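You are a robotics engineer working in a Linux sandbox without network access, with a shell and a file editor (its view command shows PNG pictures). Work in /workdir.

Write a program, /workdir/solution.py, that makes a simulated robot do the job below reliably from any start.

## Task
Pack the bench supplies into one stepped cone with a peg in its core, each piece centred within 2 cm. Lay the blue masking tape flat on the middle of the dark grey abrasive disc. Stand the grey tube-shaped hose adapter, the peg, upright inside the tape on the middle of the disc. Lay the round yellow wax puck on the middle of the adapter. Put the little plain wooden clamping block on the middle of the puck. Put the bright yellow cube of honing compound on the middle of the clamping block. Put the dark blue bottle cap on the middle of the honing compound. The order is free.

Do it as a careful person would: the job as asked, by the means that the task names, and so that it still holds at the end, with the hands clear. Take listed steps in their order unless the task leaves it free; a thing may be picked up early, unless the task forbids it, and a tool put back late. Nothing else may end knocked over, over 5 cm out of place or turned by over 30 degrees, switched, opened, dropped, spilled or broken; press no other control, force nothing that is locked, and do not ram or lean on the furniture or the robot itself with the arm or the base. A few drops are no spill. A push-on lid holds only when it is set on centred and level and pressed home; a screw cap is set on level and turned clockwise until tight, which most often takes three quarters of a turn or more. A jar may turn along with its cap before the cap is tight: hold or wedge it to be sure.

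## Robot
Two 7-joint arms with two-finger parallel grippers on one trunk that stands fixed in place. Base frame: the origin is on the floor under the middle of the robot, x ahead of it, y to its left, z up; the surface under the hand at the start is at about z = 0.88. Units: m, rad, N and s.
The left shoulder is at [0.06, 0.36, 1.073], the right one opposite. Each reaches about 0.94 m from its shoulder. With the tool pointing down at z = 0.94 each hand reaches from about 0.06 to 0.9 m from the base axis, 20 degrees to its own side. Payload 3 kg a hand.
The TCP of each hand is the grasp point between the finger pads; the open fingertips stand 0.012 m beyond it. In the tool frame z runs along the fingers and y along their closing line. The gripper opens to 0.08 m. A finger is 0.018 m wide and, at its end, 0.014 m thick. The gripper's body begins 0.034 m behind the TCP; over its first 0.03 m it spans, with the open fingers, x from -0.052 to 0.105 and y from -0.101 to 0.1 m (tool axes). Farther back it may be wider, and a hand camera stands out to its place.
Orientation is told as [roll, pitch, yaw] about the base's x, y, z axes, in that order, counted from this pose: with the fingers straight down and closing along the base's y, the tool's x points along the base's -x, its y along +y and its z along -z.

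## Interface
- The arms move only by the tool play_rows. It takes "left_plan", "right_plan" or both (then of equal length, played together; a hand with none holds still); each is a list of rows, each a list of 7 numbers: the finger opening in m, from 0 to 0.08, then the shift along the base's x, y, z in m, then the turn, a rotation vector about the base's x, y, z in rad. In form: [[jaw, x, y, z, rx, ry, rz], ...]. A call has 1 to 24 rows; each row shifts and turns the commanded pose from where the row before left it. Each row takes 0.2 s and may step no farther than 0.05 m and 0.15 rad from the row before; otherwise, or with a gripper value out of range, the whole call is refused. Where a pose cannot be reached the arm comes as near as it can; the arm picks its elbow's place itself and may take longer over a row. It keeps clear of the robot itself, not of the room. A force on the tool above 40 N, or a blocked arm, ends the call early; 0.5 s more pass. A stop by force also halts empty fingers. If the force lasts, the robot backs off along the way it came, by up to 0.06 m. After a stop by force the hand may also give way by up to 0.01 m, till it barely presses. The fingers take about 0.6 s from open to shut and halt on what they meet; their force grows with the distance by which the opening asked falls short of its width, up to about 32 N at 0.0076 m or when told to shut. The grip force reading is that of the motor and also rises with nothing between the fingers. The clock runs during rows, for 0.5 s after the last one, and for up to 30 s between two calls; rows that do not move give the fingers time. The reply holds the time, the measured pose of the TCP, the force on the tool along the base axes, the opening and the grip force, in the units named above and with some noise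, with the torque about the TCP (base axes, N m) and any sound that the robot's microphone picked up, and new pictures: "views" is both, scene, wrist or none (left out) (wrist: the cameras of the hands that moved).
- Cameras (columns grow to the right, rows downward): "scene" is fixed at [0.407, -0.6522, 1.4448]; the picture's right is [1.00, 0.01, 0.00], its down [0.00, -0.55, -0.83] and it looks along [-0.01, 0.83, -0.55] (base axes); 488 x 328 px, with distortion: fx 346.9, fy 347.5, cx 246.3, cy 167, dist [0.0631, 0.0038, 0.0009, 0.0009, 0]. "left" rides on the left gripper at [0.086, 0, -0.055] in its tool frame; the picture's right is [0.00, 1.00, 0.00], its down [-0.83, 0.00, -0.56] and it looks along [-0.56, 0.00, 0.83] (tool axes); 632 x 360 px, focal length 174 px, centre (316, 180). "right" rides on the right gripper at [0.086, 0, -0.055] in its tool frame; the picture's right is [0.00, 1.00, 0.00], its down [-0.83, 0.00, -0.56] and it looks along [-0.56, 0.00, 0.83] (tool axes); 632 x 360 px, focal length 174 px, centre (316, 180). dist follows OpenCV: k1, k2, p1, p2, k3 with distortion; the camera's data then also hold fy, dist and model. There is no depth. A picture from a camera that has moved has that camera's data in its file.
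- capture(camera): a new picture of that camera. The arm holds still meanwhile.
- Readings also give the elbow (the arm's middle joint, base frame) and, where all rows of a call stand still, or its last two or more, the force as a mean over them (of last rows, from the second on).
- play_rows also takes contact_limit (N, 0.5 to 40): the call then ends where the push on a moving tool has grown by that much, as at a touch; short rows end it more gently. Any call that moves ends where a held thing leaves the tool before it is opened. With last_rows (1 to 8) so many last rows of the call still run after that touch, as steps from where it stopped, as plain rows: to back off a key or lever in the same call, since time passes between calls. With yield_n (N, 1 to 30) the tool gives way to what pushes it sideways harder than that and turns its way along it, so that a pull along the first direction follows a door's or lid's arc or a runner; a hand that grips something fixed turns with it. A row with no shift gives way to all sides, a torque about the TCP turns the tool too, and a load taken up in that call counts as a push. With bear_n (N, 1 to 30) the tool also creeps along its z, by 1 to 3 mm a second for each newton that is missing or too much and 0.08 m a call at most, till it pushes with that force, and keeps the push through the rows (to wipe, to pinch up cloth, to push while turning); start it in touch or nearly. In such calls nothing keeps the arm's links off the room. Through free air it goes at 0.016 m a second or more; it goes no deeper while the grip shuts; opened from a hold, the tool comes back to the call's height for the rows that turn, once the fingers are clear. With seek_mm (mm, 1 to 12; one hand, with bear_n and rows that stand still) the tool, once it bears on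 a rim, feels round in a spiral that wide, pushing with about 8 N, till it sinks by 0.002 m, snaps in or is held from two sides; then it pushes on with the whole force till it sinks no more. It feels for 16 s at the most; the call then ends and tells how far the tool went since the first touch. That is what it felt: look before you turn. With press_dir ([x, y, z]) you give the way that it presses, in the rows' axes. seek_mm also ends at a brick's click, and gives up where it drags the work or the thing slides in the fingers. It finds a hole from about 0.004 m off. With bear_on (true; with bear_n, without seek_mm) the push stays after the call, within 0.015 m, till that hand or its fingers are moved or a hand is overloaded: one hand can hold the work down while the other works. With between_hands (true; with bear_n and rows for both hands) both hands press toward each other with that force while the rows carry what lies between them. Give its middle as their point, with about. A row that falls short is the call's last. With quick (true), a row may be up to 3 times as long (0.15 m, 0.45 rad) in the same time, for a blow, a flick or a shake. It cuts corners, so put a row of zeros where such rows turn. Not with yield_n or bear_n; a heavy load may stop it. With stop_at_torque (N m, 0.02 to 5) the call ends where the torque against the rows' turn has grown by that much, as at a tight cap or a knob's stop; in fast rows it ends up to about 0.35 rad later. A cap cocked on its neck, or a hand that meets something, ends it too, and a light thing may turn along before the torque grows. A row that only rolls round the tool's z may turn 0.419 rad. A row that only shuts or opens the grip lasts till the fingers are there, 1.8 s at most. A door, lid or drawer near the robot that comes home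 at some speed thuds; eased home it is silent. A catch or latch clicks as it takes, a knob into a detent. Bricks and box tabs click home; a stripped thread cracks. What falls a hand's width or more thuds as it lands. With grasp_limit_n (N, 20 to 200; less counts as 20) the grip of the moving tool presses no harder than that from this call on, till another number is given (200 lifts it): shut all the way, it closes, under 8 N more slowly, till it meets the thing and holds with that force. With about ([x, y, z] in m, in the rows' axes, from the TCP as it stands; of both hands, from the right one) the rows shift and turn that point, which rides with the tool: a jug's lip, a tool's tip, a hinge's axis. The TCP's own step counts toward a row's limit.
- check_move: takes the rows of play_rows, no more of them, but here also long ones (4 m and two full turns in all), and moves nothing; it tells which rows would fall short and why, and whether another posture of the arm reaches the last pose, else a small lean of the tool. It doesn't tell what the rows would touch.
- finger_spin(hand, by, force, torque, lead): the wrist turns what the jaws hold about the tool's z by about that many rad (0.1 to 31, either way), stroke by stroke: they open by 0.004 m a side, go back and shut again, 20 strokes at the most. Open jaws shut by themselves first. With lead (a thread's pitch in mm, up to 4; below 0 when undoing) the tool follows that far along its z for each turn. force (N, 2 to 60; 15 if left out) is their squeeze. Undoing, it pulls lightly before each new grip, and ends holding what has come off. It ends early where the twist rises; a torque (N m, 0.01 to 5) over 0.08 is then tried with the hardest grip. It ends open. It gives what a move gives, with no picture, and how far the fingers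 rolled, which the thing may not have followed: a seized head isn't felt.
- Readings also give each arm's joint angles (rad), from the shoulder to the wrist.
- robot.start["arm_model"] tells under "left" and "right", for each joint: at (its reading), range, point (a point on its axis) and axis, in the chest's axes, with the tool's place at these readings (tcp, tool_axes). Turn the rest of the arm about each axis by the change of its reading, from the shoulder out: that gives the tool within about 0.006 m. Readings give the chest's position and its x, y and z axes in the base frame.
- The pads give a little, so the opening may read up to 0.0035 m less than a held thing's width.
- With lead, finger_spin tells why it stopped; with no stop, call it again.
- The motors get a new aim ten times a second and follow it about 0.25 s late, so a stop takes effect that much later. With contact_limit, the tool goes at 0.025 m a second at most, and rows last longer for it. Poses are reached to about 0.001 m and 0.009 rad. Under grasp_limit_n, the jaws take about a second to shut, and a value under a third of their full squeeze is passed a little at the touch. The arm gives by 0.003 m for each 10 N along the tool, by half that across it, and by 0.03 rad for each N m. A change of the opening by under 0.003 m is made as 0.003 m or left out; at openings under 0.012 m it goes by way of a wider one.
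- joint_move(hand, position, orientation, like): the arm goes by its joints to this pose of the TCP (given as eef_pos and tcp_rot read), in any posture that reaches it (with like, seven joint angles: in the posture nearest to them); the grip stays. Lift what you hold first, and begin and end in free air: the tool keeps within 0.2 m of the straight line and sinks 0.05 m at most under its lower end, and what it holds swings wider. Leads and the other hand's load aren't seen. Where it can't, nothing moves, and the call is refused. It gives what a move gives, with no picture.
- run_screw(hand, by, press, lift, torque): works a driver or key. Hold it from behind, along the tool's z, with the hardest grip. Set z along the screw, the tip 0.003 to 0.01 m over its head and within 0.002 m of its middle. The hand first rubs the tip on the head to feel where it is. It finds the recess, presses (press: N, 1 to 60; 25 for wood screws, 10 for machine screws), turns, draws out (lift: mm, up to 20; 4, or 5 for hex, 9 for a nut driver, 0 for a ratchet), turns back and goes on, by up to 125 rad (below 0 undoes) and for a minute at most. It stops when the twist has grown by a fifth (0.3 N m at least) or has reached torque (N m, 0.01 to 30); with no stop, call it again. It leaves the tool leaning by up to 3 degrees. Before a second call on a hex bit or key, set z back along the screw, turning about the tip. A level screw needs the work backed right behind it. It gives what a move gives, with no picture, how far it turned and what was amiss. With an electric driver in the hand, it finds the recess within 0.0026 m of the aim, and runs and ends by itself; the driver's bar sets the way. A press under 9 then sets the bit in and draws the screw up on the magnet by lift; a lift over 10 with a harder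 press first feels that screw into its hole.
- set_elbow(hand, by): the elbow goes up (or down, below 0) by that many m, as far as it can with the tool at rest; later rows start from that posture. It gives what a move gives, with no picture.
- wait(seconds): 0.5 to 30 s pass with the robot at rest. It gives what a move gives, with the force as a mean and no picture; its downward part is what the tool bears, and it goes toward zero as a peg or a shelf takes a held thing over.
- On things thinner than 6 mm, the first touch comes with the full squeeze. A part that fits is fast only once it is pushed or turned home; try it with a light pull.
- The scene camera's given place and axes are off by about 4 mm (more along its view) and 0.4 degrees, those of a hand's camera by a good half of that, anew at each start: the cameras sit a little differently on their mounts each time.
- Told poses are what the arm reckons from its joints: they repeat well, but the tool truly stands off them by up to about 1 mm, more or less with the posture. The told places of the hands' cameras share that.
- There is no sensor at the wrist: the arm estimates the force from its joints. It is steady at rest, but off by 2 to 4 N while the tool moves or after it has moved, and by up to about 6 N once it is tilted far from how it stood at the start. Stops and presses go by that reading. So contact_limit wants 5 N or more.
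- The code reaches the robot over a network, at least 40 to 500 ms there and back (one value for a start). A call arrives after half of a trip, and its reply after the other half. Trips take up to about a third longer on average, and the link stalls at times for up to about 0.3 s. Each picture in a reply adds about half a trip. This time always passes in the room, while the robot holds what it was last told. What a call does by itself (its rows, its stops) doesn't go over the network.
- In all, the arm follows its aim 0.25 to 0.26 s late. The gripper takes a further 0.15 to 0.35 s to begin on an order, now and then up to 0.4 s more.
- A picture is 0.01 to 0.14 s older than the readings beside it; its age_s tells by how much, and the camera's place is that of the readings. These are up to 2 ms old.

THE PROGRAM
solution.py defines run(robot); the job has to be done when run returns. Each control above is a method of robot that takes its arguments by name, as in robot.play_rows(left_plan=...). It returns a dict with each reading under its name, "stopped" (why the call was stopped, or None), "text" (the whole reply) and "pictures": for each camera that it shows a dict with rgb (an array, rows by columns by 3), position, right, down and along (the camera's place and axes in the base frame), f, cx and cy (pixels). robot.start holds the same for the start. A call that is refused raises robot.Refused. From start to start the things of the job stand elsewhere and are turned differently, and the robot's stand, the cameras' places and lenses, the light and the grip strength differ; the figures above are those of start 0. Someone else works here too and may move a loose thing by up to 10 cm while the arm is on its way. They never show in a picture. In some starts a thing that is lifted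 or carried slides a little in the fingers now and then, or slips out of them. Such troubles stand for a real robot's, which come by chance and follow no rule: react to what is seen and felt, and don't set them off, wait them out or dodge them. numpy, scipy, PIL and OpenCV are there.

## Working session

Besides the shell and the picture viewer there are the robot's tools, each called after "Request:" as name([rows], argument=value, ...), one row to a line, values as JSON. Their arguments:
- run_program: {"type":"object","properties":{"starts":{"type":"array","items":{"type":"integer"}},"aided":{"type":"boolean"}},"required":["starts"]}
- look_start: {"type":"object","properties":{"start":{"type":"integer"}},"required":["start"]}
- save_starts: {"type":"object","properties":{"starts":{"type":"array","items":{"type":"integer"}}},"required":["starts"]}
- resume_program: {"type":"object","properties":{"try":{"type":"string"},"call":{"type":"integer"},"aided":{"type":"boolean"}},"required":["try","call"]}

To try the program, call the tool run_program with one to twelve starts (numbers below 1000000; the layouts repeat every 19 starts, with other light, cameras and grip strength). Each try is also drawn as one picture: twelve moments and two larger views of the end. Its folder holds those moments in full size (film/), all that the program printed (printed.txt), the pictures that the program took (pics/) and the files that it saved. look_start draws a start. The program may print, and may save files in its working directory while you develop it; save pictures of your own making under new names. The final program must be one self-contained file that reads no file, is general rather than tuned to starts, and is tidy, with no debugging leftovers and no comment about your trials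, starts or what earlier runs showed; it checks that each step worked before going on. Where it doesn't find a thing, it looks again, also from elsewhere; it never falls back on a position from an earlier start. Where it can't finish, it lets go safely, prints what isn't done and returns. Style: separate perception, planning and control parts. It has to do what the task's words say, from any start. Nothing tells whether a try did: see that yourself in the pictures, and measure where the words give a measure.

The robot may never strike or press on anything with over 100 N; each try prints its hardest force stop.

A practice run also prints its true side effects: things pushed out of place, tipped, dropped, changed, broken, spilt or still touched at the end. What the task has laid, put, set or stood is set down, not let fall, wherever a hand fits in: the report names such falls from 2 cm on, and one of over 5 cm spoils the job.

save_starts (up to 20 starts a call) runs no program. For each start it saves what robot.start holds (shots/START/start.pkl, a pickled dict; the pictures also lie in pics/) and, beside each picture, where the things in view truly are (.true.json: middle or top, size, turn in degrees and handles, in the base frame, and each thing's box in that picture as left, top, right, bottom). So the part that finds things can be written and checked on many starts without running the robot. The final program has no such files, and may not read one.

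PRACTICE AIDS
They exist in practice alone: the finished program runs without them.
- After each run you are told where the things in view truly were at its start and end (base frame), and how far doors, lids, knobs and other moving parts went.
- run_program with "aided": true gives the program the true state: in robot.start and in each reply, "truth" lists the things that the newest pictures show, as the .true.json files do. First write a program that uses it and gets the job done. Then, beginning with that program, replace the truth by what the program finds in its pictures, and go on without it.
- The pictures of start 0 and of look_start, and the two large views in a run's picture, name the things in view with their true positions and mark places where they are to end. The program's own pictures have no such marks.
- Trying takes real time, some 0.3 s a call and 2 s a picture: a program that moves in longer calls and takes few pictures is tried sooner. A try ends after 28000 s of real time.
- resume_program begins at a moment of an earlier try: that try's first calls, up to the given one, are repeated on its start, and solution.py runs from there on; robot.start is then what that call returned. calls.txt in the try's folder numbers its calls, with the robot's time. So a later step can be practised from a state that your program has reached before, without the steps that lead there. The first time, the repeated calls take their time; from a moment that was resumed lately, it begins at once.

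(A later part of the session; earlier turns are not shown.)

Request:
run_program(starts=[2010,2011,2012,2013,2014,2015,2016,2017])

```text
start 2010: the program ran to its end; ended at 348 s after 164 calls; force stops 0; side effects: none; picture: runs/024_start2010/film.png
truly, at the start (base frame, m): masking tape middle [0.541, 0.23, 0.892], turned 167.0 degrees; abrasive disc middle [0.435, 0.047, 0.884], turned 103.0 degrees; hose adapter middle [0.576, 0.516, 0.925], turned 10.0 degrees; beeswax puck middle [0.452, -0.137, 0.891], turned 139.0 degrees; clamping block middle [0.597, -0.072, 0.893], turned -109.0 degrees; honing compound middle [0.497, -0.248, 0.893], turned 152.0 degrees; lid middle [0.58, -0.234, 0.888], turned -90.0 degrees; worn carbide insert middle [0.679, 0.22, 0.954], turned -108.0 degrees; helical cutterhead middle [0.679, 0.23, 0.923], turned -90.0 degrees; cutterhead cradle middle [0.679, 0.22, 0.903], turned -90.0 degrees; waterstone middle [0.674, 0.51, 0.898], turned -90.0 degrees; brass brush middle [0.761, 0.219, 0.889], turned -87.0 degrees; bench dog middle [0.834, 0.269, 0.891], turned -10.0 degrees; walnut panel middle [0.709, -0.194, 0.889], turned -90.0 degrees; bench chisel middle [0.759, 0.504, 0.891], turned 180.0 degrees; sanding block middle [0.684, -0.354, 0.895], turned -5.0 degrees
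truly, at the end (base frame, m): masking tape middle [0.434, 0.047, 0.901], turned 166.0 degrees; abrasive disc middle [0.435, 0.047, 0.884], turned 103.0 degrees; hose adapter middle [0.435, 0.047, 0.934], turned -50.0 degrees; beeswax puck middle [0.435, 0.048, 0.99], turned 109.0 degrees; clamping block middle [0.434, 0.048, 1.014], turned -109.0 degrees; honing compound middle [0.434, 0.048, 1.04], turned 153.0 degrees; lid middle [0.433, 0.047, 1.061], turned -60.0 degrees; beech blank middle [0.474, -0.434, 0.9], turned -85.0 degrees; wax tin lid middle [0.604, -0.454, 0.916], turned -90.0 degrees; wax tin middle [0.604, -0.454, 0.899], turned -90.0 degrees; wooden mallet middle [0.594, -0.614, 0.91], turned 2.0 degrees; waterstone middle [0.674, 0.51, 0.898], turned -90.0 degrees
Taking the masking tape to the stack.
Taking the hose adapter to the stack.
Taking the wax puck to the stack.
Taking the clamping block to the stack.
Taking the honing compound to the stack.
Taking the bottle cap to the stack.
The stack is complete.

start 2011: the program ran to its end; ended at 266 s after 164 calls; force stops 0; side effects: none; picture: runs/024_start2011/film.png
truly, at the start (base frame, m): masking tape middle [0.512, 0.126, 0.892], turned 112.0 degrees; abrasive disc middle [0.465, -0.087, 0.884], turned 171.0 degrees; hose adapter middle [0.462, 0.418, 0.925], turned -87.0 degrees; beeswax puck middle [0.581, -0.236, 0.891], turned -12.0 degrees; clamping block middle [0.623, -0.396, 0.893], turned -132.0 degrees; honing compound middle [0.473, -0.312, 0.893], turned -50.0 degrees; lid middle [0.63, -0.33, 0.888], turned -90.0 degrees; worn carbide insert middle [0.679, 0.17, 0.954], turned -108.0 degrees; helical cutterhead middle [0.679, 0.18, 0.923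], turned -90.0 degrees; cutterhead cradle middle [0.679, 0.17, 0.903], turned -90.0 degrees; beech blank middle [0.524, -0.53, 0.9], turned -85.0 degrees; carbide insert middle [0.662, -0.03, 0.885], turned -90.0 degrees; wax tin lid middle [0.654, -0.55, 0.916], turned -90.0 degrees; carbide insert middle [0.686, -0.03, 0.885], turned -72.0 degrees; insert tray middle [0.674, -0.05, 0.888], turned -90.0 degrees; carbide insert middle [0.662, -0.07, 0.885], turned -81.0 degrees
truly, at the end (base frame, m): masking tape middle [0.464, -0.087, 0.901], turned 113.0 degrees; abrasive disc middle [0.465, -0.087, 0.884], turned 171.0 degrees; hose adapter middle [0.465, -0.087, 0.934], turned -118.0 degrees; beeswax puck middle [0.463, -0.087, 0.99], turned -15.0 degrees; clamping block middle [0.462, -0.087, 1.014], turned -71.0 degrees; honing compound middle [0.464, -0.087, 1.04], turned -49.0 degrees; lid middle [0.464, -0.087, 1.061], turned -61.0 degrees; beech blank middle [0.524, -0.53, 0.9], turned -85.0 degrees; wax tin lid middle [0.654, -0.55, 0.916], turned -90.0 degrees; wax tin middle [0.654, -0.55, 0.899], turned -90.0 degrees; waterstone middle [0.674, 0.46, 0.898], turned -90.0 degrees
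Taking the masking tape to the stack.
Taking the hose adapter to the stack.
Taking the wax puck to the stack.
Taking the clamping block to the stack.
Taking the honing compound to the stack.
The honing compound has slid in the fingers.
Taking the bottle cap to the stack.
The stack is complete.

start 2012: the program ran to its end; ended at 316 s after 168 calls; force stops 0; side effects: none; picture: runs/024_start2012/film.png
truly, at the start (base frame, m): masking tape middle [0.5, 0.159, 0.892], turned -90.0 degrees; abrasive disc middle [0.529, -0.004, 0.884], turned -16.0 degrees; hose adapter middle [0.506, 0.497, 0.925], turned 24.0 degrees; beeswax puck middle [0.446, -0.209, 0.891], turned -150.0 degrees; clamping block middle [0.814, -0.106, 0.893], turned 101.0 degrees; honing compound middle [0.421, -0.341, 0.893], turned -172.0 degrees; lid middle [0.58, -0.291, 0.888], turned -90.0 degrees; worn carbide insert middle [0.679, 0.27, 0.954], turned -108.0 degrees; helical cutterhead middle [0.679, 0.28, 0.923], turned -90.0 degrees; cutterhead cradle middle [0.679, 0.27, 0.903], turned -90.0 degrees; walnut panel middle [0.709, -0.251, 0.889], turned -90.0 degrees; brass brush middle [0.761, 0.269, 0.889], turned -87.0 degrees; sanding block middle [0.684, -0.411, 0.895], turned -5.0 degrees; carbide insert middle [0.662, 0.07, 0.885], turned -90.0 degrees; carbide insert middle [0.686, 0.07, 0.885], turned -72.0 degrees; insert tray middle [0.674, 0.05, 0.888], turned -90.0 degrees
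truly, at the end (base frame, m): masking tape middle [0.528, -0.004, 0.901], turned -91.0 degrees; abrasive disc middle [0.529, -0.004, 0.884], turned -16.0 degrees; hose adapter middle [0.529, -0.005, 0.934], turned -6.0 degrees; beeswax puck middle [0.528, -0.006, 0.99], turned -151.0 degrees; clamping block middle [0.527, -0.003, 1.014], turned 139.0 degrees; honing compound middle [0.527, -0.003, 1.04], turned -52.0 degrees; lid middle [0.529, -0.005, 1.061], turned -60.0 degrees; beech blank middle [0.474, -0.491, 0.9], turned -85.0 degrees; wax tin lid middle [0.604, -0.511, 0.916], turned -90.0 degrees; wax tin middle [0.604, -0.511, 0.899], turned -90.0 degrees; waterstone middle [0.674, 0.56, 0.898], turned -90.0 degrees; wooden mallet middle [0.594, -0.671, 0.91], turned 2.0 degrees; sanding block middle [0.684, -0.411, 0.895], turned -5.0 degrees
Taking the masking tape to the stack.
Taking the hose adapter to the stack.
Taking the wax puck to the stack.
Taking the clamping block to the stack.
Taking the honing compound to the stack.
Taking the bottle cap to the stack.
The stack is complete.

start 2013: the program ran to its end; ended at 277 s after 168 calls; force stops 0; side effects: none; picture: runs/024_start2013/film.png
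truly, at the start (base frame, m): masking tape middle [0.391, 0.047, 0.892], turned -78.0 degrees; abrasive disc middle [0.486, -0.146, 0.884], turned 16.0 degrees; hose adapter middle [0.43, 0.387, 0.925], turned -97.0 degrees; beeswax puck middle [0.359, -0.445, 0.891], turned 112.0 degrees; clamping block middle [0.548, -0.317, 0.893], turned -43.0 degrees; honing compound middle [0.533, -0.513, 0.893], turned 28.0 degrees; lid middle [0.53, -0.402, 0.888], turned -90.0 degrees; worn carbide insert middle [0.629, 0.17, 0.954], turned -108.0 degrees; helical cutterhead middle [0.629, 0.18, 0.923], turned -90.0 degrees; carbide insert middle [0.612, -0.03, 0.885], turned -90.0 degrees; carbide insert middle [0.636, -0.03, 0.885], turned -72.0 degrees; cutterhead cradle middle [0.629, 0.17, 0.903], turned -90.0 degrees; insert tray middle [0.624, -0.05, 0.888], turned -90.0 degrees; walnut panel middle [0.659, -0.362, 0.889], turned -90.0 degrees; carbide insert middle [0.612, -0.07, 0.885], turned -81.0 degrees; star wrench middle [0.739, -0.04, 0.889], turned -90.0 degrees
truly, at the end (base frame, m): masking tape middle [0.486, -0.146, 0.901], turned -78.0 degrees; abrasive disc middle [0.486, -0.146, 0.884], turned 16.0 degrees; hose adapter middle [0.487, -0.146, 0.934], turned -127.0 degrees; beeswax puck middle [0.485, -0.146, 0.99], turned 142.0 degrees; clamping block middle [0.485, -0.145, 1.014], turned 18.0 degrees; honing compound middle [0.483, -0.144, 1.04], turned -62.0 degrees; lid middle [0.483, -0.142, 1.061], turned -60.0 degrees; beech blank middle [0.424, -0.602, 0.9], turned -85.0 degrees; wax tin lid middle [0.554, -0.622, 0.916], turned -90.0 degrees; wax tin middle [0.554, -0.622, 0.899], turned -90.0 degrees; sanding block middle [0.634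, -0.522, 0.895], turned -5.0 degrees; waterstone middle [0.624, 0.46, 0.898], turned -90.0 degrees; wooden mallet middle [0.544, -0.782, 0.91], turned 2.0 degrees; bench chisel middle [0.709, 0.454, 0.891], turned 180.0 degrees
Taking the masking tape to the stack.
Taking the hose adapter to the stack.
Taking the wax puck to the stack.
Taking the clamping block to the stack.
Taking the honing compound to the stack.
Taking the bottle cap to the stack.
The stack is complete.

start 2014: the program ran to its end; ended at 271 s after 160 calls; force stops 0; side effects: none; picture: runs/024_start2014/film.png
truly, at the start (base frame, m): masking tape middle [0.469, 0.234, 0.892], turned 14.0 degrees; abrasive disc middle [0.45, 0.047, 0.884], turned -90.0 degrees; hose adapter middle [0.462, 0.4, 0.925], turned -14.0 degrees; beeswax puck middle [0.392, -0.128, 0.891], turned -52.0 degrees; clamping block middle [0.712, -0.071, 0.893], turned 19.0 degrees; honing compound middle [0.52, -0.067, 0.893], turned -3.0 degrees; lid middle [0.53, -0.233, 0.888], turned -90.0 degrees; worn carbide insert middle [0.629, 0.22, 0.954], turned -108.0 degrees; insert screw middle [0.629, 0.22, 0.951], turned -90.0 degrees; walnut panel middle [0.659, -0.193, 0.889], turned -90.0 degrees; helical cutterhead middle [0.629, 0.23, 0.923], turned -90.0 degrees; carbide insert middle [0.636, -0.02, 0.885], turned -63.0 degrees; carbide insert middle [0.612, -0.02, 0.885], turned -81.0 degrees; cutterhead cradle middle [0.629, 0.22, 0.903], turned -90.0 degrees; insert tray middle [0.624, 0.0, 0.888], turned -90.0 degrees; star wrench middle [0.74, 0.01, 0.889], turned -90.0 degrees
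truly, at the end (base frame, m): masking tape middle [0.448, 0.047, 0.901], turned 16.0 degrees; abrasive disc middle [0.45, 0.047, 0.884], turned -90.0 degrees; hose adapter middle [0.45, 0.046, 0.934], turned -44.0 degrees; beeswax puck middle [0.45, 0.048, 0.99], turned -52.0 degrees; clamping block middle [0.449, 0.047, 1.014], turned -41.0 degrees; honing compound middle [0.45, 0.046, 1.04], turned -34.0 degrees; lid middle [0.449, 0.045, 1.061], turned -60.0 degrees; beech blank middle [0.424, -0.433, 0.9], turned -85.0 degrees; wax tin lid middle [0.554, -0.453, 0.916], turned -90.0 degrees; wax tin middle [0.554, -0.453, 0.899], turned -90.0 degrees; wooden mallet middle [0.544, -0.613, 0.91], turned 2.0 degrees; waterstone middle [0.624, 0.51, 0.898], turned -90.0 degrees; sanding block middle [0.634, -0.353, 0.895], turned -5.0 degrees; bench chisel middle [0.709, 0.504, 0.891], turned 180.0 degrees
Taking the masking tape to the stack.
Taking the hose adapter to the stack.
Taking the wax puck to the stack.
Taking the clamping block to the stack.
Taking the honing compound to the stack.
Taking the bottle cap to the stack.
The stack is complete.

start 2015: the program ran to its end; ended at 328 s after 190 calls; force stops 0; side effects: none; picture: runs/024_start2015/film.png
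truly, at the start (base frame, m): masking tape middle [0.409, 0.249, 0.892], turned 88.0 degrees; abrasive disc middle [0.45, 0.11, 0.884], turned -90.0 degrees; hose adapter middle [0.523, 0.667, 0.925], turned 123.0 degrees; beeswax puck middle [0.384, -0.051, 0.891], turned 58.0 degrees; clamping block middle [0.554, -0.097, 0.893], turned 14.0 degrees; honing compound middle [0.455, -0.163, 0.893], turned 89.0 degrees; lid middle [0.53, -0.17, 0.888], turned -90.0 degrees; carbide insert middle [0.612, -0.02, 0.885], turned -81.0 degrees; insert tray middle [0.624, 0.0, 0.888], turned -90.0 degrees; carbide insert middle [0.636, -0.02, 0.885], turned -63.0 degrees; carbide insert middle [0.612, 0.02, 0.885], turned -90.0 degrees; waterstone middle [0.624, 0.51, 0.898], turned -90.0 degrees; carbide insert middle [0.636, 0.02, 0.885], turned -72.0 degrees; walnut panel middle [0.659, -0.13, 0.889], turned -90.0 degrees; worn carbide insert middle [0.629, 0.22, 0.954], turned -108.0 degrees; star wrench middle [0.74, 0.01, 0.889], turned -90.0 degrees
truly, at the end (base frame, m): masking tape middle [0.449, 0.109, 0.901], turned 89.0 degrees; abrasive disc middle [0.45, 0.11, 0.884], turned -90.0 degrees; hose adapter middle [0.449, 0.11, 0.934], turned 63.0 degrees; beeswax puck middle [0.448, 0.109, 0.99], turned 58.0 degrees; clamping block middle [0.448, 0.11, 1.014], turned -43.0 degrees; honing compound middle [0.451, 0.108, 1.04], turned 56.0 degrees; lid middle [0.449, 0.11, 1.061], turned -90.0 degrees; beech blank middle [0.424, -0.37, 0.9], turned -85.0 degrees; wax tin lid middle [0.554, -0.39, 0.916], turned -90.0 degrees; wooden mallet middle [0.544, -0.55, 0.91], turned 2.0 degrees; wax tin middle [0.554, -0.39, 0.899], turned -90.0 degrees; waterstone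 middle [0.624, 0.51, 0.898], turned -90.0 degrees; pine board middle [0.514, 0.89, 0.894], turned -90.0 degrees; bench chisel middle [0.709, 0.504, 0.891], turned 180.0 degrees
truly, parts that move: walnut peg slides from 0 (shut) to 20 (open) mm: 0 at the start, 0 to 0 on the way, 0 at the end
Taking the masking tape to the stack.
Taking the hose adapter to the stack.
Taking the wax puck to the stack.
Taking the clamping block to the stack.
Setback: the clamping block is not where it was.
Taking the clamping block to the stack.
Taking the honing compound to the stack.
Taking the bottle cap to the stack.
The stack is complete.

start 2016: the program ran to its end; ended at 270 s after 166 calls; force stops 0; side effects: none; picture: runs/024_start2016/film.png
truly, at the start (base frame, m): masking tape middle [0.4, 0.272, 0.892], turned -41.0 degrees; abrasive disc middle [0.425, 0.073, 0.884], turned 72.0 degrees; hose adapter middle [0.387, 0.409, 0.925], turned -103.0 degrees; beeswax puck middle [0.405, -0.259, 0.891], turned 72.0 degrees; clamping block middle [0.735, -0.104, 0.893], turned -121.0 degrees; honing compound middle [0.379, -0.155, 0.893], turned -66.0 degrees; lid middle [0.586, -0.28, 0.888], turned -90.0 degrees; worn carbide insert middle [0.629, 0.22, 0.954], turned -108.0 degrees; insert screw middle [0.629, 0.22, 0.951], turned -90.0 degrees; helical cutterhead middle [0.629, 0.23, 0.923], turned -90.0 degrees; cutterhead cradle middle [0.629, 0.22, 0.903], turned -90.0 degrees; brass brush middle [0.711, 0.219, 0.889], turned -87.0 degrees; bench dog middle [0.784, 0.269, 0.891], turned -10.0 degrees; waterstone middle [0.624, 0.51, 0.898], turned -90.0 degrees; walnut panel middle [0.715, -0.24, 0.889], turned -90.0 degrees;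 bench dog middle [0.792, 0.109, 0.891], turned 5.0 degrees
truly, at the end (base frame, m): masking tape middle [0.424, 0.072, 0.901], turned -42.0 degrees; abrasive disc middle [0.425, 0.073, 0.884], turned 72.0 degrees; hose adapter middle [0.425, 0.073, 0.934], turned -133.0 degrees; beeswax puck middle [0.424, 0.075, 0.99], turned 64.0 degrees; clamping block middle [0.424, 0.073, 1.014], turned -119.0 degrees; honing compound middle [0.425, 0.072, 1.04], turned -35.0 degrees; lid middle [0.425, 0.073, 1.061], turned -30.0 degrees; beech blank middle [0.48, -0.48, 0.9], turned -85.0 degrees; wax tin lid middle [0.61, -0.5, 0.916], turned -90.0 degrees; wax tin middle [0.61, -0.5, 0.899], turned -90.0 degrees; waterstone middle [0.624, 0.51, 0.898], turned -90.0 degrees; wooden mallet middle [0.6, -0.66, 0.91], turned 2.0 degrees; pine board middle [0.515, 0.89, 0.894], turned -90.0 degrees; bench chisel middle [0.709, 0.504, 0.891], turned 180.0 degrees
Taking the masking tape to the stack.
Taking the hose adapter to the stack.
Taking the wax puck to the stack.
The wax puck has slid in the fingers.
Taking the clamping block to the stack.
Taking the honing compound to the stack.
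Taking the bottle cap to the stack.
The stack is complete.

start 2017: the program ran to its end; ended at 298 s after 172 calls; force stops 0; side effects: none; picture: runs/024_start2017/film.png
truly, at the start (base frame, m): masking tape middle [0.418, 0.177, 0.892], turned -172.0 degrees; abrasive disc middle [0.45, -0.064, 0.884], turned -5.0 degrees; hose adapter middle [0.327, 0.418, 0.925], turned -124.0 degrees; beeswax puck middle [0.364, -0.422, 0.891], turned -80.0 degrees; clamping block middle [0.613, -0.167, 0.893], turned -11.0 degrees; honing compound middle [0.312, -0.226, 0.893], turned 2.0 degrees; lid middle [0.48, -0.361, 0.888], turned -90.0 degrees; worn carbide insert middle [0.579, 0.17, 0.954], turned -108.0 degrees; insert screw middle [0.579, 0.17, 0.951], turned -90.0 degrees; helical cutterhead middle [0.579, 0.18, 0.923], turned -90.0 degrees; cutterhead cradle middle [0.579, 0.17, 0.903], turned -90.0 degrees; brass brush middle [0.661, 0.169, 0.889], turned -87.0 degrees; walnut panel middle [0.609, -0.321, 0.889], turned -90.0 degrees; bench dog middle [0.734, 0.219, 0.891], turned -10.0 degrees; carbide insert middle [0.562, -0.07, 0.885], turned -81.0 degrees; carbide insert middle [0.586, -0.07, 0.885], turned -63.0 degrees
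truly, at the end (base frame, m): masking tape middle [0.45, -0.065, 0.901], turned -172.0 degrees; abrasive disc middle [0.45, -0.064, 0.884], turned -5.0 degrees; hose adapter middle [0.451, -0.065, 0.934], turned 176.0 degrees; beeswax puck middle [0.45, -0.064, 0.99], turned -50.0 degrees; clamping block middle [0.449, -0.064, 1.014], turned 22.0 degrees; honing compound middle [0.449, -0.063, 1.04], turned 32.0 degrees; lid middle [0.45, -0.063, 1.061], turned -60.0 degrees; beech blank middle [0.374, -0.561, 0.9], turned -85.0 degrees; wax tin lid middle [0.504, -0.581, 0.916], turned -90.0 degrees; wax tin middle [0.504, -0.581, 0.899], turned -90.0 degrees; waterstone middle [0.574, 0.46, 0.898], turned -90.0 degrees; sanding block middle [0.584, -0.481, 0.895], turned -5.0 degrees; wooden mallet middle [0.494, -0.741, 0.91], turned 2.0 degrees; pine board middle [0.465, 0.84, 0.894], turned -90.0 degrees; low-angle block plane middle [0.634, 0.735, 0.906], turned -86.0 degrees; bench chisel middle [0.659, 0.454, 0.891], turned 180.0 degrees
Taking the masking tape to the stack.
Taking the hose adapter to the stack.
Taking the wax puck to the stack.
Taking the clamping block to the stack.
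Taking the honing compound to the stack.
Taking the bottle cap to the stack.
The stack is complete.
```

View /workdir/runs/024_start2013/film.png

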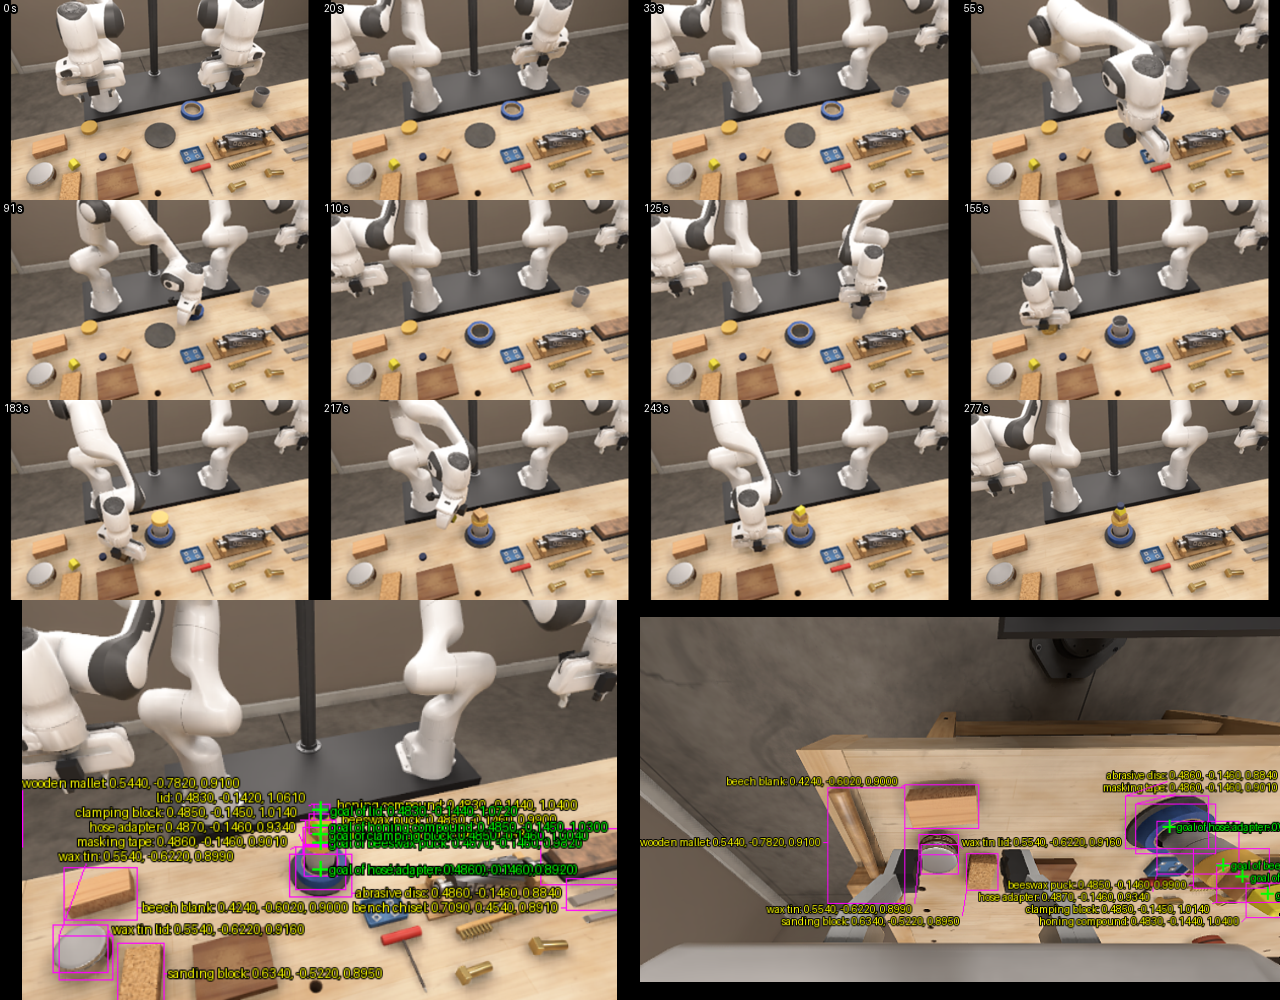

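Request:
run_program(starts=[2018,2019,2020,2021,2022,2023,2024,2025])

```text
start 2018: the program ran to its end; ended at 282 s after 172 calls; force stops 0; side effects: none; picture: runs/025_start2018/film.png
truly, at the start (base frame, m): masking tape middle [0.451, 0.225, 0.892], turned -97.0 degrees; abrasive disc middle [0.382, 0.04, 0.884], turned -43.0 degrees; hose adapter middle [0.378, 0.473, 0.925], turned -7.0 degrees; beeswax puck middle [0.321, -0.19, 0.891], turned -162.0 degrees; clamping block middle [0.455, -0.169, 0.893], turned -26.0 degrees; honing compound middle [0.297, -0.32, 0.893], turned -96.0 degrees; lid middle [0.442, -0.23, 0.888], turned -90.0 degrees; worn carbide insert middle [0.579, 0.27, 0.954], turned -108.0 degrees; insert screw middle [0.579, 0.27, 0.951], turned -90.0 degrees; helical cutterhead middle [0.579, 0.28, 0.923], turned -90.0 degrees; cutterhead cradle middle [0.579, 0.27, 0.903], turned -90.0 degrees; brass brush middle [0.661, 0.269, 0.889], turned -87.0 degrees; bench dog middle [0.734, 0.319, 0.891], turned -10.0 degrees; walnut panel middle [0.571, -0.19, 0.889], turned -90.0 degrees; bench dog middle [0.742, 0.159, 0.891], turned 5.0 degrees; carbide insert middle [0.562, 0.07, 0.885], turned -90.0 degrees
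truly, at the end (base frame, m): masking tape middle [0.38, 0.04, 0.901], turned -99.0 degrees; abrasive disc middle [0.382, 0.04, 0.884], turned -43.0 degrees; hose adapter middle [0.382, 0.039, 0.934], turned -67.0 degrees; beeswax puck middle [0.381, 0.042, 0.99], turned -162.0 degrees; clamping block middle [0.383, 0.041, 1.014], turned -27.0 degrees; honing compound middle [0.381, 0.042, 1.04], turned -126.0 degrees; lid middle [0.382, 0.039, 1.061], turned -60.0 degrees; beech blank middle [0.336, -0.43, 0.9], turned -85.0 degrees; wax tin lid middle [0.466, -0.45, 0.916], turned -90.0 degrees; wax tin middle [0.466, -0.45, 0.899], turned -90.0 degrees; wooden mallet middle [0.456, -0.61, 0.91], turned 2.0 degrees; waterstone middle [0.574, 0.56, 0.898], turned -90.0 degrees; sanding block middle [0.546, -0.35, 0.895], turned -5.0 degrees; bench chisel middle [0.659, 0.554, 0.891], turned 180.0 degrees; worn carbide insert middle [0.579, 0.27, 0.954], turned -108.0 degrees; insert screw middle [0.579, 0.27, 0.951], turned -90.0 degrees
Taking the masking tape to the stack.
Taking the hose adapter to the stack.
Taking the wax puck to the stack.
Taking the clamping block to the stack.
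Taking the honing compound to the stack.
Taking the bottle cap to the stack.
The stack is complete.

start 2019: the program ran to its end; ended at 339 s after 196 calls; force stops 0; side effects: none; picture: runs/025_start2019/film.png
truly, at the start (base frame, m): masking tape middle [0.435, 0.098, 0.892], turned 99.0 degrees; abrasive disc middle [0.514, -0.095, 0.884], turned -85.0 degrees; hose adapter middle [0.484, 0.323, 0.925], turned -164.0 degrees; beeswax puck middle [0.707, -0.164, 0.891], turned -159.0 degrees; clamping block middle [0.415, -0.31, 0.893], turned 71.0 degrees; honing compound middle [0.556, -0.282, 0.893], turned -106.0 degrees; lid middle [0.58, -0.336, 0.888], turned -90.0 degrees; worn carbide insert middle [0.679, 0.22, 0.954], turned -108.0 degrees; helical cutterhead middle [0.679, 0.23, 0.923], turned -90.0 degrees; cutterhead cradle middle [0.679, 0.22, 0.903], turned -90.0 degrees; carbide insert middle [0.662, 0.02, 0.885], turned -90.0 degrees; carbide insert middle [0.686, 0.02, 0.885], turned -72.0 degrees; beech blank middle [0.474, -0.536, 0.9], turned -85.0 degrees; insert tray middle [0.674, 0.0, 0.888], turned -90.0 degrees; carbide insert middle [0.662, -0.02, 0.885], turned -81.0 degrees; carbide insert middle [0.686, -0.02, 0.885], turned -63.0 degrees
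truly, at the end (base frame, m): masking tape middle [0.514, -0.096, 0.901], turned 105.0 degrees; abrasive disc middle [0.514, -0.095, 0.884], turned -85.0 degrees; hose adapter middle [0.514, -0.095, 0.934], turned 166.0 degrees; beeswax puck middle [0.513, -0.095, 0.99], turned -63.0 degrees; clamping block middle [0.513, -0.095, 1.014], turned 101.0 degrees; honing compound middle [0.514, -0.096, 1.04], turned -76.0 degrees; lid middle [0.514, -0.096, 1.061], turned -60.0 degrees; beech blank middle [0.474, -0.536, 0.9], turned -85.0 degrees; wax tin lid middle [0.604, -0.556, 0.916], turned -90.0 degrees; wax tin middle [0.604, -0.556, 0.899], turned -90.0 degrees; waterstone middle [0.674, 0.51, 0.898], turned -90.0 degrees; wooden mallet middle [0.594, -0.716, 0.91], turned 2.0 degrees; sanding block middle [0.684, -0.456, 0.895], turned -5.0 degrees
Taking the masking tape to the stack.
Setback: the masking tape slipped out of the fingers.
Taking the masking tape to the stack.
Taking the hose adapter to the stack.
Taking the wax puck to the stack.
Taking the clamping block to the stack.
Taking the honing compound to the stack.
Taking the bottle cap to the stack.
The stack is complete.

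start 2020: the program ran to its end; ended at 344 s after 224 calls; force stops 0; side effects: none; picture: runs/025_start2020/film.png
truly, at the start (base frame, m): masking tape middle [0.424, 0.288, 0.892], turned 10.0 degrees; abrasive disc middle [0.433, 0.106, 0.884], turned -75.0 degrees; hose adapter middle [0.302, 0.608, 0.925], turned 82.0 degrees; beeswax puck middle [0.367, -0.134, 0.891], turned -3.0 degrees; clamping block middle [0.715, -0.094, 0.893], turned -35.0 degrees; honing compound middle [0.3, -0.353, 0.893], turned 108.0 degrees; lid middle [0.48, -0.183, 0.888], turned -90.0 degrees; worn carbide insert middle [0.579, 0.22, 0.954], turned -108.0 degrees; helical cutterhead middle [0.579, 0.23, 0.923], turned -90.0 degrees; cutterhead cradle middle [0.579, 0.22, 0.903], turned -90.0 degrees; carbide insert middle [0.562, -0.02, 0.885], turned -81.0 degrees; walnut panel middle [0.609, -0.143, 0.889], turned -90.0 degrees; carbide insert middle [0.586, -0.02, 0.885], turned -63.0 degrees; insert tray middle [0.574, 0.0, 0.888], turned -90.0 degrees; brass brush middle [0.661, 0.219, 0.889], turned -87.0 degrees; carbide insert middle [0.562, 0.02, 0.885], turned -90.0 degrees
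truly, at the end (base frame, m): masking tape middle [0.432, 0.105, 0.901], turned 11.0 degrees; abrasive disc middle [0.433, 0.106, 0.884], turned -75.0 degrees; hose adapter middle [0.434, 0.106, 0.934], turned 22.0 degrees; beeswax puck middle [0.433, 0.107, 0.99], turned -3.0 degrees; clamping block middle [0.433, 0.105, 1.014], turned 53.0 degrees; honing compound middle [0.433, 0.106, 1.04], turned 76.0 degrees; lid middle [0.432, 0.106, 1.061], turned -90.0 degrees; beech blank middle [0.374, -0.383, 0.9], turned -85.0 degrees; wax tin lid middle [0.504, -0.403, 0.916], turned -90.0 degrees; wooden mallet middle [0.494, -0.563, 0.91], turned 2.0 degrees; wax tin middle [0.504, -0.403, 0.899], turned -90.0 degrees; waterstone middle [0.574, 0.51, 0.898], turned -90.0 degrees; bench chisel middle [0.659, 0.504, 0.891], turned 180.0 degrees; pine board middle [0.465, 0.89, 0.894], turned -90.0 degrees; low-angle block plane middle [0.634, 0.785, 0.906], turned -86.0 degrees; sanding block middle [0.584, -0.303, 0.895], turned -5.0 degrees
Taking the masking tape to the stack.
Taking the hose adapter to the stack.
Taking the wax puck to the stack.
Taking the clamping block to the stack.
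Setback: the clamping block is not where it was.
Taking the clamping block to the stack.
Taking the honing compound to the stack.
Taking the bottle cap to the stack.
The stack is complete.

start 2021: the program ran to its end; ended at 289 s after 171 calls; force stops 0; side effects: none; picture: runs/025_start2021/film.png
truly, at the start (base frame, m): masking tape middle [0.437, 0.393, 0.892], turned 96.0 degrees; abrasive disc middle [0.46, 0.13, 0.884], turned -92.0 degrees; hose adapter middle [0.49, 0.592, 0.925], turned 88.0 degrees; beeswax puck middle [0.376, -0.059, 0.891], turned -122.0 degrees; clamping block middle [0.48, -0.103, 0.893], turned 66.0 degrees; honing compound middle [0.466, -0.177, 0.893], turned -151.0 degrees; lid middle [0.53, -0.175, 0.888], turned -90.0 degrees; walnut panel middle [0.659, -0.135, 0.889], turned -90.0 degrees; carbide insert middle [0.612, 0.03, 0.885], turned -81.0 degrees; carbide insert middle [0.636, 0.03, 0.885], turned -63.0 degrees; insert tray middle [0.624, 0.05, 0.888], turned -90.0 degrees; carbide insert middle [0.612, 0.07, 0.885], turned -90.0 degrees; carbide insert middle [0.636, 0.07, 0.885], turned -72.0 degrees; worn carbide insert middle [0.629, 0.27, 0.954], turned -108.0 degrees; sanding block middle [0.634, -0.295, 0.895], turned -5.0 degrees; star wrench middle [0.74, 0.06, 0.889], turned -90.0 degrees
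truly, at the end (base frame, m): masking tape middle [0.459, 0.131, 0.901], turned 66.0 degrees; abrasive disc middle [0.46, 0.13, 0.884], turned -92.0 degrees; hose adapter middle [0.459, 0.131, 0.934], turned 27.0 degrees; beeswax puck middle [0.459, 0.131, 0.99], turned -122.0 degrees; clamping block middle [0.459, 0.128, 1.014], turned 66.0 degrees; honing compound middle [0.459, 0.129, 1.04], turned -120.0 degrees; lid middle [0.457, 0.125, 1.061], turned -90.0 degrees; beech blank middle [0.424, -0.375, 0.9], turned -85.0 degrees; wax tin lid middle [0.554, -0.395, 0.916], turned -90.0 degrees; wooden mallet middle [0.544, -0.555, 0.91], turned 2.0 degrees; wax tin middle [0.554, -0.395, 0.899], turned -90.0 degrees; waterstone middle [0.624, 0.56, 0.898], turned -90.0 degrees; bench chisel middle [0.709, 0.554, 0.891], turned 180.0 degrees
Taking the masking tape to the stack.
Taking the hose adapter to the stack.
Taking the wax puck to the stack.
Taking the clamping block to the stack.
Taking the honing compound to the stack.
Taking the bottle cap to the stack.
The stack is complete.

start 2022: the program ran to its end; ended at 292 s after 166 calls; force stops 0; side effects: none; picture: runs/025_start2022/film.png
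truly, at the start (base frame, m): masking tape middle [0.508, 0.29, 0.892], turned 179.0 degrees; abrasive disc middle [0.382, -0.025, 0.884], turned 93.0 degrees; hose adapter middle [0.462, 0.463, 0.925], turned -141.0 degrees; beeswax puck middle [0.451, -0.159, 0.891], turned 79.0 degrees; clamping block middle [0.624, -0.123, 0.893], turned 0.0 degrees; honing compound middle [0.435, -0.29, 0.893], turned 21.0 degrees; lid middle [0.53, -0.315, 0.888], turned -90.0 degrees; worn carbide insert middle [0.629, 0.22, 0.954], turned -108.0 degrees; walnut panel middle [0.659, -0.275, 0.889], turned -90.0 degrees; helical cutterhead middle [0.629, 0.23, 0.923], turned -90.0 degrees; sanding block middle [0.634, -0.435, 0.895], turned -5.0 degrees; cutterhead cradle middle [0.629, 0.22, 0.903], turned -90.0 degrees; brass brush middle [0.711, 0.219, 0.889], turned -87.0 degrees; wax tin lid middle [0.554, -0.535, 0.916], turned -90.0 degrees; carbide insert middle [0.612, 0.02, 0.885], turned -90.0 degrees; carbide insert middle [0.612, -0.02, 0.885], turned -81.0 degrees
truly, at the end (base frame, m): masking tape middle [0.381, -0.024, 0.901], turned 149.0 degrees; abrasive disc middle [0.382, -0.025, 0.884], turned 93.0 degrees; hose adapter middle [0.382, -0.025, 0.934], turned 159.0 degrees; beeswax puck middle [0.381, -0.027, 0.99], turned 48.0 degrees; clamping block middle [0.381, -0.026, 1.014], turned 29.0 degrees; honing compound middle [0.382, -0.025, 1.04], turned -40.0 degrees; lid middle [0.382, -0.026, 1.061], turned -30.0 degrees; beech blank middle [0.424, -0.515, 0.9], turned -85.0 degrees; wax tin lid middle [0.554, -0.535, 0.916], turned -90.0 degrees; wax tin middle [0.554, -0.535, 0.899], turned -90.0 degrees; waterstone middle [0.624, 0.51,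 0.898], turned -90.0 degrees; wooden mallet middle [0.544, -0.695, 0.91], turned 2.0 degrees; sanding block middle [0.634, -0.435, 0.895], turned -5.0 degrees; pine board middle [0.515, 0.89, 0.894], turned -90.0 degrees; bench chisel middle [0.709, 0.504, 0.891], turned 180.0 degrees
Taking the masking tape to the stack.
Taking the hose adapter to the stack.
Taking the wax puck to the stack.
Taking the clamping block to the stack.
Taking the honing compound to the stack.
Taking the bottle cap to the stack.
The stack is complete.

start 2023: the program ran to its end; ended at 270 s after 166 calls; force stops 0; side effects: none; picture: runs/025_start2023/film.png
truly, at the start (base frame, m): masking tape middle [0.384, 0.119, 0.892], turned -175.0 degrees; abrasive disc middle [0.464, -0.027, 0.884], turned -89.0 degrees; hose adapter middle [0.391, 0.406, 0.925], turned -163.0 degrees; beeswax puck middle [0.42, -0.265, 0.891], turned -96.0 degrees; clamping block middle [0.545, -0.246, 0.893], turned 75.0 degrees; honing compound middle [0.414, -0.38, 0.893], turned -36.0 degrees; lid middle [0.53, -0.313, 0.888], turned -90.0 degrees; worn carbide insert middle [0.629, 0.22, 0.954], turned -108.0 degrees; insert screw middle [0.629, 0.22, 0.951], turned -90.0 degrees; helical cutterhead middle [0.629, 0.23, 0.923], turned -90.0 degrees; cutterhead cradle middle [0.629, 0.22, 0.903], turned -90.0 degrees; brass brush middle [0.711, 0.219, 0.889], turned -87.0 degrees; carbide insert middle [0.636, 0.02, 0.885], turned -72.0 degrees; carbide insert middle [0.612, 0.02, 0.885], turned -90.0 degrees; star wrench middle [0.74, 0.01, 0.889], turned -90.0 degrees; insert tray middle [0.624, 0.0, 0.888], turned -90.0 degrees
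truly, at the end (base frame, m): masking tape middle [0.464, -0.027, 0.901], turned -176.0 degrees; abrasive disc middle [0.464, -0.027, 0.884], turned -89.0 degrees; hose adapter middle [0.463, -0.027, 0.934], turned 167.0 degrees; beeswax puck middle [0.463, -0.026, 0.99], turned -96.0 degrees; clamping block middle [0.464, -0.028, 1.014], turned 44.0 degrees; honing compound middle [0.464, -0.029, 1.04], turned -37.0 degrees; lid middle [0.463, -0.027, 1.061], turned -60.0 degrees; beech blank middle [0.424, -0.513, 0.9], turned -85.0 degrees; wax tin lid middle [0.554, -0.533, 0.916], turned -90.0 degrees; wax tin middle [0.554, -0.533, 0.899], turned -90.0 degrees; waterstone middle [0.624, 0.51, 0.898], turned -90.0 degrees; wooden mallet middle [0.544, -0.693, 0.91], turned 2.0 degrees; sanding block middle [0.634, -0.433, 0.895], turned -5.0 degrees; pine board middle [0.515, 0.89, 0.894], turned -90.0 degrees; bench chisel middle [0.709, 0.504, 0.891], turned 180.0 degrees
Taking the masking tape to the stack.
Taking the hose adapter to the stack.
Taking the wax puck to the stack.
Taking the clamping block to the stack.
Taking the honing compound to the stack.
Taking the bottle cap to the stack.
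The stack is complete.

start 2024: the program ran to its end; ended at 320 s after 191 calls; force stops 0; side effects: none; picture: runs/025_start2024/film.png
truly, at the start (base frame, m): masking tape middle [0.349, 0.247, 0.892], turned -106.0 degrees; abrasive disc middle [0.39, 0.024, 0.884], turned 31.0 degrees; hose adapter middle [0.413, 0.547, 0.925], turned 164.0 degrees; beeswax puck middle [0.331, -0.144, 0.891], turned 179.0 degrees; clamping block middle [0.616, -0.071, 0.893], turned -19.0 degrees; honing compound middle [0.439, -0.341, 0.893], turned -80.0 degrees; lid middle [0.438, -0.23, 0.888], turned -90.0 degrees; worn carbide insert middle [0.579, 0.27, 0.954], turned -108.0 degrees; walnut panel middle [0.567, -0.19, 0.889], turned -90.0 degrees; helical cutterhead middle [0.579, 0.28, 0.923], turned -90.0 degrees; cutterhead cradle middle [0.579, 0.27, 0.903], turned -90.0 degrees; sanding block middle [0.542, -0.35, 0.895], turned -5.0 degrees; carbide insert middle [0.586, 0.03, 0.885], turned -63.0 degrees; brass brush middle [0.661, 0.269, 0.889], turned -87.0 degrees; carbide insert middle [0.562, 0.03, 0.885], turned -81.0 degrees; star wrench middle [0.69, 0.06, 0.889], turned -90.0 degrees
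truly, at the end (base frame, m): masking tape middle [0.389, 0.024, 0.901], turned -105.0 degrees; abrasive disc middle [0.39, 0.024, 0.884], turned 31.0 degrees; hose adapter middle [0.39, 0.024, 0.934], turned 104.0 degrees; beeswax puck middle [0.389, 0.025, 0.99], turned 179.0 degrees; clamping block middle [0.39, 0.023, 1.014], turned -20.0 degrees; honing compound middle [0.389, 0.023, 1.04], turned -49.0 degrees; lid middle [0.388, 0.023, 1.061], turned -60.0 degrees; beech blank middle [0.332, -0.43, 0.9], turned -85.0 degrees; wax tin lid middle [0.462, -0.45, 0.916], turned -90.0 degrees; wax tin middle [0.462, -0.45, 0.899], turned -90.0 degrees; wooden mallet middle [0.452, -0.61, 0.91], turned 2.0 degrees; waterstone middle [0.574, 0.56, 0.898], turned -90.0 degrees; sanding block middle [0.542, -0.35, 0.895], turned -5.0 degrees; bench chisel middle [0.659, 0.554, 0.891], turned 180.0 degrees; worn carbide insert middle [0.579, 0.27, 0.954], turned -108.0 degrees; helical cutterhead middle [0.579, 0.28, 0.923], turned -90.0 degrees
Taking the masking tape to the stack.
Setback: the masking tape is not where it was.
Taking the masking tape to the stack.
Taking the hose adapter to the stack.
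Taking the wax puck to the stack.
Taking the clamping block to the stack.
Taking the honing compound to the stack.
Taking the bottle cap to the stack.
The stack is complete.

start 2025: the program ran to its end; ended at 303 s after 170 calls; force stops 0; side effects: none; picture: runs/025_start2025/film.png
truly, at the start (base frame, m): masking tape middle [0.5, 0.208, 0.892], turned -64.0 degrees; abrasive disc middle [0.413, -0.016, 0.884], turned -12.0 degrees; hose adapter middle [0.495, 0.348, 0.925], turned 157.0 degrees; beeswax puck middle [0.382, -0.185, 0.891], turned -89.0 degrees; clamping block middle [0.43, -0.266, 0.893], turned 82.0 degrees; honing compound middle [0.363, -0.326, 0.893], turned 118.0 degrees; lid middle [0.495, -0.28, 0.888], turned -90.0 degrees; worn carbide insert middle [0.629, 0.22, 0.954], turned -108.0 degrees; sanding block middle [0.6, -0.4, 0.895], turned -5.0 degrees; helical cutterhead middle [0.629, 0.23, 0.923], turned -90.0 degrees; wax tin lid middle [0.52, -0.5, 0.916], turned -90.0 degrees; walnut panel middle [0.625, -0.24, 0.889], turned -90.0 degrees; cutterhead cradle middle [0.629, 0.22, 0.903], turned -90.0 degrees; wax tin middle [0.52, -0.5, 0.899], turned -90.0 degrees; carbide insert middle [0.612, 0.02, 0.885], turned -90.0 degrees; brass brush middle [0.711, 0.219, 0.889], turned -87.0 degrees
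truly, at the end (base frame, m): masking tape middle [0.412, -0.016, 0.901], turned -65.0 degrees; abrasive disc middle [0.413, -0.016, 0.884], turned -12.0 degrees; hose adapter middle [0.414, -0.015, 0.934], turned 127.0 degrees; beeswax puck middle [0.411, -0.018, 0.99], turned 1.0 degrees; clamping block middle [0.412, -0.017, 1.014], turned 112.0 degrees; honing compound middle [0.412, -0.016, 1.04], turned -151.0 degrees; lid middle [0.412, -0.015, 1.061], turned -60.0 degrees; beech blank middle [0.39, -0.48, 0.9], turned -85.0 degrees; wax tin lid middle [0.52, -0.5, 0.916], turned -90.0 degrees; wax tin middle [0.52, -0.5, 0.899], turned -90.0 degrees; wooden mallet middle [0.51, -0.66, 0.91], turned 2.0 degrees; waterstone middle [0.624, 0.51, 0.898], turned -90.0 degrees; sanding block middle [0.6, -0.4, 0.895], turned -5.0 degrees; pine board middle [0.514, 0.89, 0.894], turned -90.0 degrees; bench chisel middle [0.709, 0.504, 0.891], turned 180.0 degrees
Taking the masking tape to the stack.
Taking the hose adapter to the stack.
Taking the wax puck to the stack.
Taking the clamping block to the stack.
Taking the honing compound to the stack.
The honing compound has slid in the fingers.
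Taking the bottle cap to the stack.
The stack is complete.
```

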